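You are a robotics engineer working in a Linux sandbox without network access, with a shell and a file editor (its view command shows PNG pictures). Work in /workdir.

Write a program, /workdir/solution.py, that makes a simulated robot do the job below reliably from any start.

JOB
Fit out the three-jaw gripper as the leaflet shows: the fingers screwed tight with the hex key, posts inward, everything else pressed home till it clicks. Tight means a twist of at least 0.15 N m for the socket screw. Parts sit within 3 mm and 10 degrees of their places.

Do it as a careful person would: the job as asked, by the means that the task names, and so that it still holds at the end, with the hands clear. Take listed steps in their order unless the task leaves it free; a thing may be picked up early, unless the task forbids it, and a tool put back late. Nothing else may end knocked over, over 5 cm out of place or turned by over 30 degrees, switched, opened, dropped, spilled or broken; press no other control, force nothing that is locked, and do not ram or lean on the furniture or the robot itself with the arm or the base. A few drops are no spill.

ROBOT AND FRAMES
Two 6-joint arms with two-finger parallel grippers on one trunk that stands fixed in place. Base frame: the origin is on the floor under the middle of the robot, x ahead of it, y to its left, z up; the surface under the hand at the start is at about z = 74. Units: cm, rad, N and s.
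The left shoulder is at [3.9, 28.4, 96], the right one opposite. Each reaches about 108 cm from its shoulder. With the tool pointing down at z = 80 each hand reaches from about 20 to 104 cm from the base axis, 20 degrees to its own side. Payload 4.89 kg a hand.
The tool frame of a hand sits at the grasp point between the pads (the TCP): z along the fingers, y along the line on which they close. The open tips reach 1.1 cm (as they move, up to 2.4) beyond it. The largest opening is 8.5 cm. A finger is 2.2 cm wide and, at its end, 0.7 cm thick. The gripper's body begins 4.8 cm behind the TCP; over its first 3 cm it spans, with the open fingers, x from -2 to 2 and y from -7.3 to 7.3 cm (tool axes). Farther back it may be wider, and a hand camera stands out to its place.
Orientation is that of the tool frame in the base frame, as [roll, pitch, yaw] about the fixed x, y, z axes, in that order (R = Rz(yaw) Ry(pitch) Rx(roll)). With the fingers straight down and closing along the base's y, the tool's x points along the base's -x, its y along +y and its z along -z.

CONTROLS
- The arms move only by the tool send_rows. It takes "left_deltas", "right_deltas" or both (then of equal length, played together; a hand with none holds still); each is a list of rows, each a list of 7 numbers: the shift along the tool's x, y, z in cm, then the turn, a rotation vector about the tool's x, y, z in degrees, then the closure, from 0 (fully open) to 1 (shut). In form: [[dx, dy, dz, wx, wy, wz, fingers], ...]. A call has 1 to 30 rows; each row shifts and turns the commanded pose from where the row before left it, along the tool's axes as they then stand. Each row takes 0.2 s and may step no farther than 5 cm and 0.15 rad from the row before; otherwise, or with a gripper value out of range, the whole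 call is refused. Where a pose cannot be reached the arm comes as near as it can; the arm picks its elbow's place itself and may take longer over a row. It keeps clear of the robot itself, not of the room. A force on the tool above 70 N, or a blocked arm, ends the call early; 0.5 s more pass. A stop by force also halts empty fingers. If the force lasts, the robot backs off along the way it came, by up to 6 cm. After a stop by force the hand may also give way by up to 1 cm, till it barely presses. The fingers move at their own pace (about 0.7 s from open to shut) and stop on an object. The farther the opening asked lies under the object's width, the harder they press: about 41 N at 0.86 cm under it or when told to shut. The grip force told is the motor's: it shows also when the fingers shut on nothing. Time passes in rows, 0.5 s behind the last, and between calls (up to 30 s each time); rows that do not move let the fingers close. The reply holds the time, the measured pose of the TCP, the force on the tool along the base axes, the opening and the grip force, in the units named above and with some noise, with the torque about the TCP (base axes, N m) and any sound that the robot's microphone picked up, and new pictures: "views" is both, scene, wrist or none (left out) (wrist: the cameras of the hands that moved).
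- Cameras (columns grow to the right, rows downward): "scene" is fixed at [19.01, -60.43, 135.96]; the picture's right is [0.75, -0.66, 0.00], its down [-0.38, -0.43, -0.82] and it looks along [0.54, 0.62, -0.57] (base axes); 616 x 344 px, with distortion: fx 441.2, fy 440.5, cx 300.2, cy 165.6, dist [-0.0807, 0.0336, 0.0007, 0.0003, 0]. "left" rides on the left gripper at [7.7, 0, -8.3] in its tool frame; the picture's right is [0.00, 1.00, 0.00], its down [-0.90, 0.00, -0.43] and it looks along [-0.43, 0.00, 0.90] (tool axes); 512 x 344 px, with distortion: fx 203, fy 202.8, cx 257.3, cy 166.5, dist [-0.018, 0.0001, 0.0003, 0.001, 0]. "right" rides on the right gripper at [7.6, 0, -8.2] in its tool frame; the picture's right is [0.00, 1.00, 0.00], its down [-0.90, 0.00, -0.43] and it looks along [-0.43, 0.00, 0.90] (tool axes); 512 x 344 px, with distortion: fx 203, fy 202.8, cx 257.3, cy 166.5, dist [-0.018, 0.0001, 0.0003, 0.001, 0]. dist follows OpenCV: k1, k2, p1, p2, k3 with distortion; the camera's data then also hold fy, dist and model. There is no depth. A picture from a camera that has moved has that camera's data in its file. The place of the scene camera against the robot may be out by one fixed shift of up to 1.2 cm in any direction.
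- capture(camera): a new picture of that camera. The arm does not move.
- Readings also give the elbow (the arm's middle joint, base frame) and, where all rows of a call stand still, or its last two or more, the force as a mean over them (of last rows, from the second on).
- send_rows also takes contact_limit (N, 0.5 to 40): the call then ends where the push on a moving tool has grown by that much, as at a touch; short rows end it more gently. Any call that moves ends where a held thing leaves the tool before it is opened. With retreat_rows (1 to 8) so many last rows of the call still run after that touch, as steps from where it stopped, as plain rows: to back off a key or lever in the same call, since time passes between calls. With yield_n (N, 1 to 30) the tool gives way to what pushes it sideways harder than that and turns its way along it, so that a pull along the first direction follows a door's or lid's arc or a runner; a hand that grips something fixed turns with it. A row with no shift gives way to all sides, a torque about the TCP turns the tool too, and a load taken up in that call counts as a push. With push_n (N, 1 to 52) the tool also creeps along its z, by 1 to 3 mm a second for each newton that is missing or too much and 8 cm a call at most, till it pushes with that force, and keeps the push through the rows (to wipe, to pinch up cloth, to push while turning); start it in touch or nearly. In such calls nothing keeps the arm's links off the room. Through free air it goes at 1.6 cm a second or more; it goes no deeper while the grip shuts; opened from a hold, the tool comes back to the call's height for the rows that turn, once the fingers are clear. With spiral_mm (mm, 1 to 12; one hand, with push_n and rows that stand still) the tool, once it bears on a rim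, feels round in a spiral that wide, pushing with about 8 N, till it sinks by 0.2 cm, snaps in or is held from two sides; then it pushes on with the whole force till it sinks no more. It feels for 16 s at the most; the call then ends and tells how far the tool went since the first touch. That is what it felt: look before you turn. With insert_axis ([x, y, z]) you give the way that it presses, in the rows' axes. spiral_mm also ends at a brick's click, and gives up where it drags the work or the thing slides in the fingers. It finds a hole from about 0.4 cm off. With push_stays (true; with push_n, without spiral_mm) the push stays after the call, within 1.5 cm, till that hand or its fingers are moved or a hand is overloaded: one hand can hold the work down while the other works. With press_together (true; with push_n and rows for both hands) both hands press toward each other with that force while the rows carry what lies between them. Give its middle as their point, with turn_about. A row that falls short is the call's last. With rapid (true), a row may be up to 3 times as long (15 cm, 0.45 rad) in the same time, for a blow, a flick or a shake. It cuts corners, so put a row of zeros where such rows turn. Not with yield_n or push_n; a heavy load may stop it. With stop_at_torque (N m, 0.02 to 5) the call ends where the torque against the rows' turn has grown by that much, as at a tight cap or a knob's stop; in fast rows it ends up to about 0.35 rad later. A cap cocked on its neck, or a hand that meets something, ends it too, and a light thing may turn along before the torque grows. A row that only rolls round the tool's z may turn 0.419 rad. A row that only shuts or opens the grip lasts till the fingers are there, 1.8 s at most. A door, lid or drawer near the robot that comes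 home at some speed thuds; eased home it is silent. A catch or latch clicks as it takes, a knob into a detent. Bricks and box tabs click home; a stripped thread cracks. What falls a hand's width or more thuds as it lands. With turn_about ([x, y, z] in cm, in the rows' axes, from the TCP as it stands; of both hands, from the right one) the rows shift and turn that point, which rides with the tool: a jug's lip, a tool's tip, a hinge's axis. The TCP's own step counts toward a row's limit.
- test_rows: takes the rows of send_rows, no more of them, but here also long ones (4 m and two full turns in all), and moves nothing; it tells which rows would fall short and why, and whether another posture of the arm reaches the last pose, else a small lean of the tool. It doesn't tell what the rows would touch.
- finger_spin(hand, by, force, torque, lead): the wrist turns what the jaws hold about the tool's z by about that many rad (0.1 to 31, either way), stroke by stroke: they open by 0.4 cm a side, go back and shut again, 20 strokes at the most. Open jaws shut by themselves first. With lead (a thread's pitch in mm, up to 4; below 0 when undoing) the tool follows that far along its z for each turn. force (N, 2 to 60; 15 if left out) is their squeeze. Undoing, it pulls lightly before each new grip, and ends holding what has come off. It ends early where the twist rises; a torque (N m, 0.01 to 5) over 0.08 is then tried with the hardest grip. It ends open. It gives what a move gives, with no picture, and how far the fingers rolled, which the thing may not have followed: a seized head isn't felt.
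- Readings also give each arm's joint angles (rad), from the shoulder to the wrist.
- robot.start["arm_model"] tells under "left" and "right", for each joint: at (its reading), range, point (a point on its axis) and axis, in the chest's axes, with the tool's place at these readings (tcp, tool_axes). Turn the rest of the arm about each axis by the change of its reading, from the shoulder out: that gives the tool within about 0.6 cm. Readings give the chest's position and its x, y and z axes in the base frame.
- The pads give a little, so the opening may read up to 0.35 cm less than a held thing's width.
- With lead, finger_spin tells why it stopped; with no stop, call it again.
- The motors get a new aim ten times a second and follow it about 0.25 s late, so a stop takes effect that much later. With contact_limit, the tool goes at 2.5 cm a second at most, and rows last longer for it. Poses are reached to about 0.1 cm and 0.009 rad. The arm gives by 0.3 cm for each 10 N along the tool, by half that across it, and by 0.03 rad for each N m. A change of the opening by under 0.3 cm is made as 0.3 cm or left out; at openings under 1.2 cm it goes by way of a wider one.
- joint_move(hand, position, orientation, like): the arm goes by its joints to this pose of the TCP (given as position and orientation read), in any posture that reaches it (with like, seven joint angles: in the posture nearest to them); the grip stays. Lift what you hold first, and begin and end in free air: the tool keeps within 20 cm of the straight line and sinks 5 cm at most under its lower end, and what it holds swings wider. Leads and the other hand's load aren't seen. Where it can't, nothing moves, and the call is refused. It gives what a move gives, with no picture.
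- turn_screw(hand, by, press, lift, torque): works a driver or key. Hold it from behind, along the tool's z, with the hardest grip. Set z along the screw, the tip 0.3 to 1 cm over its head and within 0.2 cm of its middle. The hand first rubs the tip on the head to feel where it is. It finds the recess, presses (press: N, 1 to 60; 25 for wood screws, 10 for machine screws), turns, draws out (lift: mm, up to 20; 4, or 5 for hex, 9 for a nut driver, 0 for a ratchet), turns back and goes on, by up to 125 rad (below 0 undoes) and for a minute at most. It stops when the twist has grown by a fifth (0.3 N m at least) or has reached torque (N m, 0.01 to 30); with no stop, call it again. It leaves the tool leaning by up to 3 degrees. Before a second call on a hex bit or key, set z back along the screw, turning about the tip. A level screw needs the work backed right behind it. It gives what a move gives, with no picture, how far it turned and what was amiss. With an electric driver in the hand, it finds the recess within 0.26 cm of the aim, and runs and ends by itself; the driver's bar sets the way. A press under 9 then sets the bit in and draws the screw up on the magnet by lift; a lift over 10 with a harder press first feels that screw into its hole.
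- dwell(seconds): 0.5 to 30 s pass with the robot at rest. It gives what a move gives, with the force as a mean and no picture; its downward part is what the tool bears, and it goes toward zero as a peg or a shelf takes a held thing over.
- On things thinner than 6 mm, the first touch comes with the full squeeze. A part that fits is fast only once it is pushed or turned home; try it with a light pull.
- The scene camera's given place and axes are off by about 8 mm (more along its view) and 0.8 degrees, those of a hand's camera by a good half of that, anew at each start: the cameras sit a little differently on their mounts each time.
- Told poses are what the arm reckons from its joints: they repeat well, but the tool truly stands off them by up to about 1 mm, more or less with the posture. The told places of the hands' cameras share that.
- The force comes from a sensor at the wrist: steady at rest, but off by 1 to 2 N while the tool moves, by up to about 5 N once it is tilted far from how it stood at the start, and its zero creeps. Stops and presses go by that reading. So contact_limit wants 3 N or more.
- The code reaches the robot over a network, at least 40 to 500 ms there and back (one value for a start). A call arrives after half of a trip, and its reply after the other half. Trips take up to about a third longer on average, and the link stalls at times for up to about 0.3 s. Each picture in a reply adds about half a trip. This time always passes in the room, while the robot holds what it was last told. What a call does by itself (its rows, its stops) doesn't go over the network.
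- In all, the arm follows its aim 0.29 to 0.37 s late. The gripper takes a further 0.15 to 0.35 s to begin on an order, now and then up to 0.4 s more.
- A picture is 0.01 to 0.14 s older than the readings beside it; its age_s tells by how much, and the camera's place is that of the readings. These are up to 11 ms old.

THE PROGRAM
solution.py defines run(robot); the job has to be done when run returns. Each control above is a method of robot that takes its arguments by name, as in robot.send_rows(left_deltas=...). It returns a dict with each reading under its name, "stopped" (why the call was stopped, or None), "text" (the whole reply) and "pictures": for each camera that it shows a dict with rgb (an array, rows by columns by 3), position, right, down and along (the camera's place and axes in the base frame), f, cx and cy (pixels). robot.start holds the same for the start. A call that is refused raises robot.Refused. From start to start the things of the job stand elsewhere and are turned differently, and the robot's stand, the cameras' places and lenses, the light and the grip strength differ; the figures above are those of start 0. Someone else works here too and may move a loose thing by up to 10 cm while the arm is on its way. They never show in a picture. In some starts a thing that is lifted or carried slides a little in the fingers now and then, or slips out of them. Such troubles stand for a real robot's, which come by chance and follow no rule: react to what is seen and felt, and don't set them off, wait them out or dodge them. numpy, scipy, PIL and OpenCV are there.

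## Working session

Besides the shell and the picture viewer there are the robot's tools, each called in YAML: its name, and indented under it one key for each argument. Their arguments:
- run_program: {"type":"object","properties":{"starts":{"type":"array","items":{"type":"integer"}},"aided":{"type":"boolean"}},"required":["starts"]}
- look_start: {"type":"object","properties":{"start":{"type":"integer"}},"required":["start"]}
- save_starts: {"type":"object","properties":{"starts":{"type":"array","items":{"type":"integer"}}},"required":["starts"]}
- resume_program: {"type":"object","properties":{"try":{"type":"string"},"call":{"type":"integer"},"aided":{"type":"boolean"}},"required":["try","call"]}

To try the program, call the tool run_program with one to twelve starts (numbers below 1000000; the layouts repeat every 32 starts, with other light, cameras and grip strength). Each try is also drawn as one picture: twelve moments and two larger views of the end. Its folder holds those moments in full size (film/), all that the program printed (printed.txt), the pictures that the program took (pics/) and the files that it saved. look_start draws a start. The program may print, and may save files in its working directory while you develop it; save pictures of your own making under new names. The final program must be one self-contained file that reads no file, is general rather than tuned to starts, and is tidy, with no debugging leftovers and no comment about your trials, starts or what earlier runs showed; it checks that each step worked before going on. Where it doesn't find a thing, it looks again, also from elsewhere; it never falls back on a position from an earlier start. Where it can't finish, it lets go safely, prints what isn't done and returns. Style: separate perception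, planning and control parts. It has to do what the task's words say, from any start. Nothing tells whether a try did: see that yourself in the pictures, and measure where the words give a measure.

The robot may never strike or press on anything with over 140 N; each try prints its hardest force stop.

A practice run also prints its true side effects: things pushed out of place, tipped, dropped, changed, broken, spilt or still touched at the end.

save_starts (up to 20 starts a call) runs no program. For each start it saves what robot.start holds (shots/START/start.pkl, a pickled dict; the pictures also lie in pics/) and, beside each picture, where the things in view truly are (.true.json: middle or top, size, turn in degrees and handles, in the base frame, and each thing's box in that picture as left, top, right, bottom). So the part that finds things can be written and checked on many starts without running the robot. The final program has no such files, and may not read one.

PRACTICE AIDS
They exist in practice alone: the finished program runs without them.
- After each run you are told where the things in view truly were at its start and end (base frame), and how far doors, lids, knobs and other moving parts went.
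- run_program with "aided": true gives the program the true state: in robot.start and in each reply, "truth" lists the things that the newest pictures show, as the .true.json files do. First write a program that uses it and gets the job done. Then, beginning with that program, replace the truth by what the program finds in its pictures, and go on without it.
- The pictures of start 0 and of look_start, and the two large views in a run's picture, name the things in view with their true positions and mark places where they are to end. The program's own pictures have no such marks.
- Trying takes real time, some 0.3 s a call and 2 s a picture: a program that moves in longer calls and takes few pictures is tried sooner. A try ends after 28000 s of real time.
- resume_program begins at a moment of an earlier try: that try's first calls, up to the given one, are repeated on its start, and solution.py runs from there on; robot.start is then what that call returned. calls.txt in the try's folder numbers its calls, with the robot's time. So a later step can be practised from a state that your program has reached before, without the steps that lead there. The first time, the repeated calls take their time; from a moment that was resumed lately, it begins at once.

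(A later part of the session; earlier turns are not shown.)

```bash
cd /workdir && cat src/e_job.py
```

```text
# ======================================================================
# The job
# ======================================================================

TIGHT = 0.25            # N m, with a margin over the twist that is asked for
SCREW_TRAVEL = 0.8      # from where a screw rests to where it is home
STROKE = 0.1            # how far a screw sinks in one stroke of the wrist
RECESS = 0.5            # how far the key goes into a screw's head
KEY_REACH = 10.3        # the key is gripped anew once its tip has slid this far beyond the TCP


class Job:
    """The leaflet's steps, each made of looking, planning, moving and checking."""

    def __init__(self, robot):
        self.robot, self.hands = robot, Hands(robot)
        self.first_poses = dict(self.hands.aim)
        self.bench = self.planner = None
        self.troubles, self.upset = (Failed, robot.Refused, ValueError), False
        self.held = {}          # hand: the kind of part in it, and that part's pose in the tool frame
        self.squared = False    # whether the fingers have been set straight since the last trouble

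    # ---- Looking

    def survey(self, hub, round_=0):
        """Both hands look over their halves of the table, from other places in each round."""
        stations = [((-14, 34, 0, -10), (5, 34, 0, 0), (5, 14, 0, 0), (-14, 14, 0, -10)),
                    ((-6, 30, 70, 0), (10, 32, 40, 0), (8, 20, 60, 0), (-12, 20, 60, 0))][round_ % 2]
        views = []
        for hand in SIDE:
            self.hands.opening[hand] = FULL_GAP
        for x, y, yaw, pitch in stations:
            views += self.hands.look({hand: self.hands.way_to(hand, Pose(
                [max(hub[0] + x, 36), np.clip(hub[1] + side * y, -42, 40), 95], tool(side * yaw, pitch)))
                for hand, side in SIDE.items()})
        return views

    def circle(self, hand, hub, height):
        """One hand looks at the fixture from four sides."""
        self.make_way(hand)
        views = []
        for yaw in (90, 0, -90, -179):
            pose = Pose([*hub[:2], height], tool(yaw * SIDE[hand]))
            views += self.hands.look({hand: [pose] if views else self.hands.way_to(hand, pose)})
        return views

    def get_bearings(self):
        """Finds the fixture, fits both cameras to it, and finds the parts."""
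        hands = self.hands
        views = hands.views() or hands.look({hand: hands.way_to(hand, PARK[hand]) for hand in SIDE})
        overview = self.survey(find_fixture(views).p)
        fixture, fixtures, views = find_fixture(overview[4:]), {}, list(overview)
        for hand in SIDE:
            close = self.circle(hand, fixture.p, 86.5)
            fixtures[hand] = calibrate(close + [view for view in overview[4:] if view.hand == hand], fixture)
            views += close
        self.bench = Bench(fixtures, overview)
        if not self.take_stock(views):
            self.take_stock(views + self.survey(fixture.p, 1))
        if self.bench.key is None:
            raise Failed("the key is not to be seen")
        self.planner = Planner(self.bench, self.robot.start)

    def take_stock(self, views):
        """Finds the loose parts; tells whether all of them showed beyond doubt."""
        bench, looks = self.bench, [Look(view, self.bench) for view in views]
        bench.parts = find_parts(looks, bench, {KEY: 1, LOOSE_KEY: int(bench.disturbed)})
        if bench.loose(KEY):
            bench.key = bench.loose(KEY)[0]
        elif bench.key:
            self.find_holder(looks)
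        bench.parts += find_parts(looks, bench, bench.wanting())
        return not any(bench.wanting().values())

    def look_aloft(self, views):
        """Looks on top of the gripper's body for what is wanting; a find there ousts fainter ones on the table."""
        bench, upper = self.bench, self.bench.upper_level()
        for part in find_parts([Look(view, upper) for view in views], upper, bench.wanting()):
            doubtful = [other for other in bench.loose(part.kind) if not other.certain]
            if all(other.quality < part.quality for other in doubtful):
                bench.parts = [part] + [other for other in bench.parts if other not in doubtful]

    def find_holder(self, looks):
        """Follows the key's empty holder if it has been moved."""
        place = self.bench.key.pose
        holder = first(find_parts(looks, self.bench, {HOLDER: 1}))
        if holder and 0.6 < norm((holder.pose.p - place.p)[:2]) < 12:
            place.p[:2] = holder.pose.p[:2]

    def search(self):
        """Looks for all the loose parts anew, and from more places if some do not show."""
        hub = self.bench.frame.p
        views = self.survey(hub) + self.circle("left", hub, 90.5)
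        if not self.take_stock(views):
            views += self.survey(hub, 1)
            if not self.take_stock(views):
                self.look_aloft(views)

    def sight(self, part, hand, pose):
        """Looks at a part from a pose and corrects its place; tells whether it was where it was thought to be."""
        bench, kind = self.bench.level_of(part), part.kind
        self.make_way(hand)
        look = Look(self.hands.look({hand: self.hands.way_to(hand, pose)})[0], bench)
        for other in bench.parts:
            if other is not part:
                look.hide(other)
        earlier = part.looks if kind.lies and bench.near_fixture(part.pose.p, 1.5) else []
        found = fit_posture(kind, part.posture, part.pose.p, 0, [look, *earlier], bench)
        rate(found, found.looks)
        if not found.plain:
            found = first(find_parts([look], bench, {kind: 1}))
        if found is None and bench.near_fixture(part.pose.p, 1):
            return True     # the fixture may hide it from here
        if found is None:
            bench.parts.remove(part)
            raise Failed(f"the {kind.name} is not where it was seen")
        way = UP if kind.is_round else X
        if kind in (KEY, PIN, PAD) and (found.pose.R @ way) @ (part.pose.R @ way) < 0:
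            found.reverse()
        if kind is PAD and bench.disturbed:
            find_bore(found)
        same = norm(found.pose.p - part.pose.p) < 0.6 and (found.pose.R @ way) @ (part.pose.R @ way) > 0.94
        part.pose, part.quality, part.posture, part.looks = found.pose, found.quality, found.posture, found.looks
        return same

    # ---- Handling

    def is_parked(self, hand):
        return is_near(self.hands.aim[hand], PARK[hand], 1, 5)

    def make_way(self, hand):
        other = OTHER[hand]
        if not self.is_parked(other):
            self.hands.go({other: self.hands.way_to(other, PARK[other])})

    def carry_over(self, hand, goal):
        points = load_points(self.hands.gap(hand), *self.held[hand])
        self.hands.go({hand: self.planner.low_way(hand, self.hands.aim[hand], goal, points)})
        self.check_hold(hand)

    def carry(self, hand, goal):
        """Carries a load to a pose in free air; the last of the way down goes by feel, in case it hangs low."""
        self.carry_over(hand, goal)
        if not is_near(self.hands.aim[hand], goal, 0.25, 2) and self.hands.touch(hand, goal, 6, 0.5) > 0.3:
            raise Failed(f"the {self.held[hand][0].name} met something on its way down")
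        self.check_hold(hand)

    def look_from(self, hand, pose):
        """What a loaded hand sees from a pose."""
        self.carry(hand, pose)
        return self.hands.look({hand: [pose]})[0]

    def grasp(self, part, plan):
        """Takes a part with the grip that a plan gives, after a close look; None if the plan gives none."""
        for _ in range(3):
            grip = plan(part)
            if grip is None:
                return None
            self.hands.opening[grip.hand] = grip.opening
            if self.sight(part, grip.hand, grip.hover):
                break
        grip = plan(part)
        if grip is not None:
            self.close_on(grip)
        return grip

    def close_on(self, grip):
        """Goes down to a part, to the very table for a thin one, takes it and lifts it."""
        hands, hand, kind = self.hands, grip.hand, grip.part.kind
        failed = [] if kind is KEY else self.planner.failed
        self.make_way(hand)
        failed.append(grip.pose)    # until the fingers have closed on the part
        hands.opening[hand] = grip.opening
        hands.go({hand: hands.way_to(hand, grip.hover) + [grip.pose.ahead(-5)]})
        beyond = 0.35 if kind in (PIN, SCREW) else 0
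        short = hands.touch(hand, grip.pose.ahead(beyond), 4, 0.35)
        if short > beyond + 0.3:
            self.give_up_grip(grip, f"something is in the way of the {kind.name}")
        if short:
            hands.back_off(hand, 0.08)
        gap = hands.set_gap(hand, 0)
        if not (abs(gap - grip.width) < 0.45 if grip.ready else gap > 0.4):
            self.give_up_grip(grip, f"the fingers did not close on the {kind.name}")
        failed.pop()
        self.bench.parts.remove(grip.part)
        self.held[hand] = LOOSE_KEY if kind is KEY else kind, grip.held
        hands.go({hand: [self.planner.lift_off(grip, load_points(gap, *self.held[hand]))]}, step=2)
        self.check_hold(hand)

    def give_up_grip(self, grip, reason):
        self.hands.set_gap(grip.hand, grip.opening)
        self.hands.go({grip.hand: [grip.hover]})
        raise Failed(reason)

    def check_hold(self, hand):
        """Makes sure that a hand still has its part, and by the same place."""
        hands, (kind, held) = self.hands, self.held[hand]
        if not hands.holds(hand):
            del self.held[hand]
            raise Failed(f"the {kind.name} slipped from the fingers")
        if abs(hands.gap(hand) - hands.gripped[hand]) > 0.3:
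            hands.gripped[hand] = hands.gap(hand)
            self.held[hand] = kind, held.shifted(-3.5 * hands.aim[hand].R[2])
            raise Failed(f"the {kind.name} slid down in the fingers")

    def lay_down(self, hand):
        """Puts what a hand holds on open table."""
        hands, (kind, held) = self.hands, self.held[hand]
        gap = min(hands.gap(hand) + 1.2, FULL_GAP)
        pose = self.planner.lay_down_pose(hand, kind, held, gap)
        self.make_way(hand)
        self.carry_over(hand, pose.shifted(2 * UP))
        hands.touch(hand, pose.at_height(TABLE), 4, 0.3)
        self.check_hold(hand)
        lying = hands.pose(hand) @ held
        hands.move({hand: [hands.aim[hand].shifted(0.05 * UP)]})
        hands.set_gap(hand, gap)
        del self.held[hand]
        hands.back_off(hand, 6)
        posture = kind.postures[int(kind.tipped(lying.R[2]) > 60)]
        yaw = heading(lying.R[:, 2 if posture[0] else 0])
        self.bench.parts.append(Part(kind, resting(kind, posture, self.bench, *lying.p[:2], yaw), 1.0, posture))

    def nudge(self, part):
        """Pushes a part away from what hems it in; tells whether there was a way to."""
        stroke = self.planner.find_nudge(part)
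        if stroke is None:
            return False
        hands, (hand, start, end) = self.hands, stroke
        self.planner.failed.append(start)
        self.make_way(hand)
        hands.opening[hand] = 0
        hands.go({hand: hands.way_to(hand, start.ahead(-8)) + [start.ahead(-5)]})
        if hands.touch(hand, start, 4, 0.35) < 0.3:
            hands.touch(hand, end, 6, 0.3)
        hands.back_off(hand, 8)
        return True

    def relocate(self, part):
        """Moves a part to open table. One that cannot be gripped, or was missed twice, is nudged instead."""
        misses = sum(norm(pose.p - part.pose.p) < 5 for pose in self.planner.failed)
        if misses % 3 != 2 and (grip := self.grasp(part, self.planner.any_grip)):
            self.lay_down(grip.hand)
            if part.usable:
                return
        elif not self.nudge(part):
            self.planner.failed.append(part.pose)
            raise Failed(f"there is no room to grip the {part.kind.name}")
        self.bench.disturbed = True
        self.search()

    def hand_over(self, giver):
        """The other hand takes a lying part by its head, so that it points along the fingers."""
        hands, taker, (kind, held) = self.hands, OTHER[giver], self.held[giver]
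        giving, taking = self.planner.meeting(giver, kind, held)
        width = 2 * kind.radius(kind.half_length)
        hands.opening[taker] = width + 1.8
        self.carry(giver, giving)
        hands.go({taker: hands.way_to(taker, taking.ahead(-10)) + [taking.ahead(-10), taking.ahead(-3)]})
        blocked = hands.touch(taker, taking, 5, 0.4) > 0.3
        if blocked or abs(hands.set_gap(taker, 0) - width) > 0.35:
            hands.set_gap(taker, width + 1.8)
            hands.go({taker: [taking.ahead(-10)]})
            raise Failed(f"the {kind.name} could not be handed over")
        hands.set_gap(giver, hands.gap(giver) + 1.6)
        del self.held[giver]
        self.held[taker] = kind, held_by_head(kind)
        back = giving.ahead(-10)
        hands.go({giver: [giving.ahead(-4).shifted(taking.R[:, 2]), back, back.at_height(TRAVEL), PARK[giver]]})
        self.check_hold(taker)
        return taker

    def fetch(self, kind, place=None):
        """Gets a part of this kind into a hand, ready to be mounted; tells which hand."""
        def plan(part):
            if kind is SCREW and self.bench.near_fixture(part.pose.p, 1):
                return None     # which end is the head does not show against the dark plate
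            return first(self.planner.ready_grip(hand, part, place) for hand in self.planner.hands_for(part))

        for _ in range(7):
            parts = self.bench.loose(kind)
            if not parts:
                raise Failed(f"no {kind.name} is to be seen")
            part = first(part for part in parts if part.aloft) or first(filter(plan, parts))
            if part is None or part.aloft:
                self.relocate(part or first(filter(self.planner.any_grip, parts)) or parts[0])
            elif grip := self.grasp(part, plan):
                return self.hand_over(grip.hand) if kind.lies else grip.hand
        raise Failed(f"no good grip on a {kind.name} was found")

    # ---- Mounting

    def insert(self, hand, place):
        """Sets the held part into its place, feeling for it if need be, and lets go; gives the tool's pose there."""
        hands, (kind, held) = self.hands, self.held[hand]
        gap = hands.gap(hand) + 1.2
        home = self.planner.mount_pose(hand, kind, held, place, gap)
        if home is None:
            raise Failed(f"there is no room to mount the {kind.name}")
        entry = 1.45 if kind is PIN else 1.25

        def height():
            return hands.pose(hand).p[2] - home.p[2]

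        self.carry(hand, home.shifted((entry + 1) * UP))
        hands.touch(hand, home.shifted(-0.3 * UP))
        if height() > 0.45:
            hands.push(hand, 8 if kind in (FINGER, SCREW) else 14, spiral_mm=4)
        if height() > entry - 0.35:
            hands.back_off(hand, 4)
            raise Failed(f"the {kind.name} did not go in")
        hands.set_gap(hand, gap)
        del self.held[hand]
        hands.back_off(hand, 4)
        return home

    def press_home(self, hand, kind, place, R):
        """Presses on a part's top with the shut fingers, harder until it has clicked; tells how far it stands proud."""
        hands = self.hands
        top = self.bench.fixtures[hand] @ place @ vec(POST * (kind is FINGER), 0, kind.half_length + tip_reach(0))
        pose = Pose(top, R)
        hands.go({hand: [pose.at_height(max(hands.aim[hand].p[2], top[2] + 2)), pose.shifted(2 * UP)]})
        hands.set_gap(hand, 0)
        hands.touch(hand, pose.shifted(-0.7 * UP))
        for force in (6,) if kind in (FINGER, SCREW) else (20, 32, 38, 44):
            if hands.pose(hand).p[2] > top[2] - 0.45:
                hands.push(hand, force)
            if hands.clicked:
                break
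        proud = hands.pose(hand).p[2] - top[2]
        hands.back_off(hand, 4)
        return proud

    def pull_out(self, hand, kind, held, home):
        """Tries a part with a light pull; tells whether it came out, in which case the hand holds it."""
        hands, width = self.hands, 2 * kind.radius(kind.half_length - 0.2)
        hands.set_gap(hand, width + 1.2)
        hands.go({hand: [home.shifted(2.5 * UP)]})
        hands.touch(hand, home)
        if hands.set_gap(hand, 0) < 0.4:
            raise Failed(f"the {kind.name} is not in its place")
        if hands.touch(hand, hands.aim[hand].shifted(2 * UP), 10, 0.15) and hands.holds(hand):
            hands.set_gap(hand, width + 1.2)
            hands.back_off(hand, 4)
            return False
        self.held[hand] = kind, held
        hands.back_off(hand, 3)
        self.check_hold(hand)
        return True

    def mount(self, kind, place):
        """Mounts one part. A pin clicks one way round only, so one that stays loose is turned over."""
        for _ in range(4):
            hand = self.fetch(kind, place)
            held, self.hands.clicked = self.held[hand][1], False
            home = self.insert(hand, place)
            proud = self.press_home(hand, kind, place, home.R)
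            if proud < -0.45:
                raise Failed(f"the {kind.name} is not in its place")
            seated = abs(proud) < 0.3 if kind in (FINGER, SCREW) else self.hands.clicked
            if kind is PIN and proud < 0.25:
                held = held @ Pose(R=turn(X, 180))
            if seated or not self.pull_out(hand, kind, held, home.shifted(max(proud, 0) * UP)):
                self.bench.mounted.append(Part(kind, self.bench.frame @ place))
                return
            self.lay_down(hand)
        raise Failed(f"the {kind.name} does not go home")

    def go_over(self, kind, holds, place, gap):
        """Brings an empty hand over a mounted part; gives the hand and a pose at which it could hold it."""
        for hand, held in itertools.product(sorted(SIDE, key=self.is_parked), holds):
            if pose := self.planner.mount_pose(hand, kind, held, place, gap):
                self.make_way(hand)
                self.hands.go({hand: self.hands.way_to(hand, pose.at_height(TRAVEL))})
                return hand, pose
        raise Failed(f"the mounted {kind.name} is out of reach")

    def square_finger(self, place):
        """Feels for a finger's post and sets its bar straight by a squeeze; one that has swung too far comes off."""
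        hands, finger = self.hands, self.bench.mounted_at(place)
        hand, pose = self.go_over(FINGER, BAR_HOLDS, place, SWING_GAP)
        inward = abs(self.press_home(hand, FINGER, place, pose.R)) < 0.3
        hands.set_gap(hand, SWING_GAP)
        hands.go({hand: [pose.shifted(5 * UP)]})
        hands.touch(hand, pose, 4, 0.35)
        gap = hands.set_gap(hand, 0)
        square = inward and gap < 2.25
        if square or gap < 1.5:
            hands.set_gap(hand, 3.2)
        else:
            self.held[hand] = FINGER, pose.inverse() @ finger.pose
        hands.back_off(hand, 5)
        if not square:
            self.bench.mounted.remove(finger)
            raise Failed("a finger has been knocked out of line")

    def mount_screw(self, place):
        """A finger can swing round its pin until it has its screw, so the fingers without one are seen to first."""
        if not self.squared:
            unscrewed = PLACES[FINGER][PLACES[SCREW].index(place):]
            for finger in unscrewed:
                if not self.bench.mounted_at(finger):
                    self.mount(FINGER, finger)
            for finger in unscrewed:
                self.square_finger(finger)
            self.squared = True
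        self.mount(SCREW, place)

    # ---- Screwing

    def key_hand(self):
        """The hand that holds the key, if any; a key that lies about is picked up."""
        if self.bench.loose(LOOSE_KEY):
            self.gauge_key(self.fetch(LOOSE_KEY))
        return first(self.held)

    def take_key(self, place):
        """Gets the key, well held, into a hand that can turn this screw; tells which hand."""
        hand = self.key_hand()
        if hand and self.planner.turns_screw(hand, place) and (self.held[hand][1] @ KEY_TIP)[2] < KEY_REACH:
            return hand
        self.put_key_back()
        grip = self.grasp(self.bench.key, lambda key: self.planner.key_grip(key, place))
        if grip is None:
            raise Failed("the key cannot be taken")
        self.gauge_key(grip.hand)
        return grip.hand

    def gauge_key(self, hand):
        """Finds where the held key's tip is: its reach by touching the table, the rest by sight."""
        hands, held = self.hands, self.held[hand][1]
        tip = held @ KEY_TIP
        pose = self.planner.gauge_pose(hand, tip[2])
        view = self.look_from(hand, pose.shifted(3 * UP))
        if not hands.touch(hand, pose.shifted(-4 * UP), 4, 0.17):
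            raise Failed("the key does not reach the table")
        tip[2] = hands.pose(hand).p[2] - TABLE + 0.05
        seen = find_key_tip(view, tip[2])
        self.held[hand] = LOOSE_KEY, held.shifted((tip if seen is None else seen) - held @ KEY_TIP)
        hands.back_off(hand, 3)

    def draw_tight(self, hand, tip, zero):
        """Turns on in small steps until the screw holds the twist, then eases off; tells whether it did."""
        hands = self.hands
        for _ in range(10):
            hands.roll(hand, 3, tip, pace=1.5)
            if hands.twist(hand) - zero > TIGHT:
                hands.roll(hand, -6, tip, pace=2)
                return True
        return False

    def drive(self, hand, place):
        """Turns a screw in strokes, lifting the key and going back by whole flats, until it is tight.

        It breaks off where the key stops biting or slides far out of the fingers. Tells whether the screw
        got tight, and how far the key seems to have slid."""
        hands, tip = self.hands, self.held[hand][1] @ KEY_TIP
        head = self.bench.fixtures[hand] @ place @ (UP * SCREW.half_length)
        farthest, end = free_yaw(hand, head) + vec(166, -142)
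        home = -RECESS - SCREW_TRAVEL
        yaw, due, slid, idle = farthest, -RECESS, 0.0, 0

        def over(lift):
            return Pose(head + lift * UP, tool(yaw)) @ Pose(-tip)

        def height():
            return (hands.pose(hand) @ tip - head)[2]

        self.carry(hand, over(1.5))
        zero = hands.twist(hand)
        for stroke in range(16):
            hands.touch(hand, over(home - 0.5), 4, 0.17)
            before = height()
            if stroke == idle == 1:
                hands.push(hand, 7, spiral_mm=3)
                head[:2] = (hands.pose(hand) @ tip)[:2]
            if height() < home - 0.2:
                break
            stopped = hands.roll(hand, yaw - end, tip, push_n=4, stop_at_torque=0.1)
            self.check_hold(hand)
            if stopped and self.draw_tight(hand, tip, zero):
                return height() > home - 0.2, height() - home
            idle = 0 if before - height() > 0.6 * STROKE else idle + 1
            due = max(home, min(height(), due - (0 if idle else STROKE)))
            slid = height() - due
            if idle == 2 or not idle and tip[2] + slid > KEY_REACH:
                break
            lift = height() + 1.4
            hands.back_off(hand, 1.5)
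            lean, yaw = lean_and_yaw(hand, hands.aim[hand])
            yaw = farthest - (farthest - yaw - 5) % 60
            hands.go({hand: [Pose(hands.aim[hand].p, turn(lean) @ tool(yaw)), over(lift)]})
            self.check_hold(hand)
        return False, slid

    def tighten(self, place):
        """Drives a screw home, gauging the key anew whenever it may have shifted in the fingers."""
        for _ in range(8):
            hand = self.take_key(place)
            tight, slid = self.drive(hand, place)
            self.hands.back_off(hand, 3)
            self.held[hand] = LOOSE_KEY, self.held[hand][1].shifted(max(slid, 0) * UP)
            if slid > 0.15 or not tight:
                self.gauge_key(hand)
            if tight:
                return
        raise Failed("the screw does not get tight")

    def is_home(self, place):
        """Feels with the fingertips whether a screw's head is down on its finger."""
        hand, pose = self.go_over(SCREW, [held_by_head(SCREW)], place, 2.5)
        return self.press_home(hand, SCREW, place.shifted(-SCREW_TRAVEL * UP), pose.R) < 0.2

    def check_screw(self, place):
        for _ in range(3):
            self.put_key_back()
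            if self.is_home(place):
                return
            self.tighten(place)
        raise Failed("the screw does not go home")

    def stand_key(self, hand):
        """Stands the held key in its holder, which is looked for first."""
        hands, bench, held = self.hands, self.bench, self.held[hand][1]
        home = self.planner.holder_pose(hand, held)
        if home is None:
            raise Failed("the key's holder is out of reach")
        before = bench.key.pose.p.copy()
        self.find_holder([Look(self.look_from(hand, home @ Pose([-7, 0, -6.5])), bench)])
        home = home.shifted(bench.key.pose.p - before)

        def is_in():
            return hands.pose(hand).p[2] - home.p[2] < 2.2

        self.carry(hand, home.shifted(5.5 * UP))
        hands.touch(hand, home.shifted(-0.2 * UP), 7, 0.25)
        if not is_in():
            hands.push(hand, 8, spiral_mm=6)
        self.check_hold(hand)
        if not is_in():
            raise Failed("the key did not go into its holder")
        hands.set_gap(hand, 3.5)
        del self.held[hand]
        bench.parts.append(bench.key)
        hands.back_off(hand, 8)
        self.sight(bench.key, hand, hands.aim[hand])

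    def put_key_back(self):
        if hand := self.key_hand():
            self.stand_key(hand)
        if not self.bench.loose(KEY):
            raise Failed("the key is not to be seen")

    # ---- The whole

    def clear_round_fixture(self):
        """Moves the parts away that would be out of reach once the earlier ones are mounted."""
        bench = self.bench
        for _ in range(10):
            near = [part for part in bench.parts if clearance(TOWER, bench.frame.local(part.pose.p)) < 5]
            part = first(part for part in near
                         if part.kind in PLACES and (part.aloft or not self.planner.stays_in_reach(part)))
            if part is None:
                return
            self.relocate(part)

    def park(self):
        for hand in SIDE:
            self.make_way(hand)

    def withdraw(self):
        """Takes the hands back to where they began."""
        self.park()
        self.hands.go({hand: self.hands.way_to(hand, pose) for hand, pose in self.first_poses.items()})

    def recover(self):
        """Draws the hands back and puts down what they hold."""
        for hand in SIDE:
            if not self.is_parked(hand):
                self.hands.back_off(hand, 3)
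        for hand in list(self.held):
            with suppress(Failed):
                self.check_hold(hand)
        for hand, (kind, held) in list(self.held.items()):
            if kind is LOOSE_KEY and held.R[2, 2] < -0.9:
                self.gauge_key(hand)
                self.stand_key(hand)
            else:
                self.lay_down(hand)

    def attempt(self, step, *arguments, tries=15):
        """Does a step; after a failure it tidies up, looks everything over and tries again."""
        for _ in range(tries):
            try:
                if self.upset:
                    self.recover()
                    if self.planner:
                        self.bench.disturbed = True
                        self.search()
                    self.upset = False
                step(*arguments)
                return True
            except self.troubles as trouble:
                print(f"Trouble: {trouble}")
                self.upset, self.squared = True, False
        return False

    def let_go(self):
        """Leaves the work with empty hands; what cannot be put away is set down where it is."""
        hands = self.hands
        with suppress(*self.troubles):
            self.recover()
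        with suppress(*self.troubles):
            for hand in list(self.held):
                hands.touch(hand, hands.aim[hand].at_height(TABLE), 4, 0.4)
                hands.set_gap(hand, min(hands.gap(hand) + 1.5, FULL_GAP))
                hands.back_off(hand, 8)
            self.park()

    def steps(self):
        """What there is to do, in the leaflet's order; each as its name, a method and its arguments."""
        def mounting(*kinds):
            return [(f"mount {kind.name} {i + 1}", self.mount, kind, place)
                    for kind in kinds for i, place in enumerate(PLACES[kind])]

        def each_screw(verb, method):
            return [(f"{verb} screw {i + 1}", method, place) for i, place in enumerate(PLACES[SCREW])]

        return [*mounting(BLUE, RED, PUSHER, PIN, FINGER), *each_screw("mount", self.mount_screw),
                *each_screw("tighten", self.tighten), ("put the key back", self.put_key_back),
                *each_screw("check", self.check_screw), *mounting(PAD), ("draw the hands back", self.withdraw)]

    def work(self):
        """Does the job as far as it can; gives the names of the steps that are left."""
        left = self.steps()
        if self.attempt(self.get_bearings, tries=3):
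            self.attempt(self.clear_round_fixture, tries=3)
            while left and self.attempt(*left[0][1:]):
                left.pop(0)
        if left:
            self.let_go()
        return [name for name, *_ in left]


def run(robot):
    left = Job(robot).work()
    print("Not done: " + ", ".join(left) if left else "The gripper is fitted out.")
```

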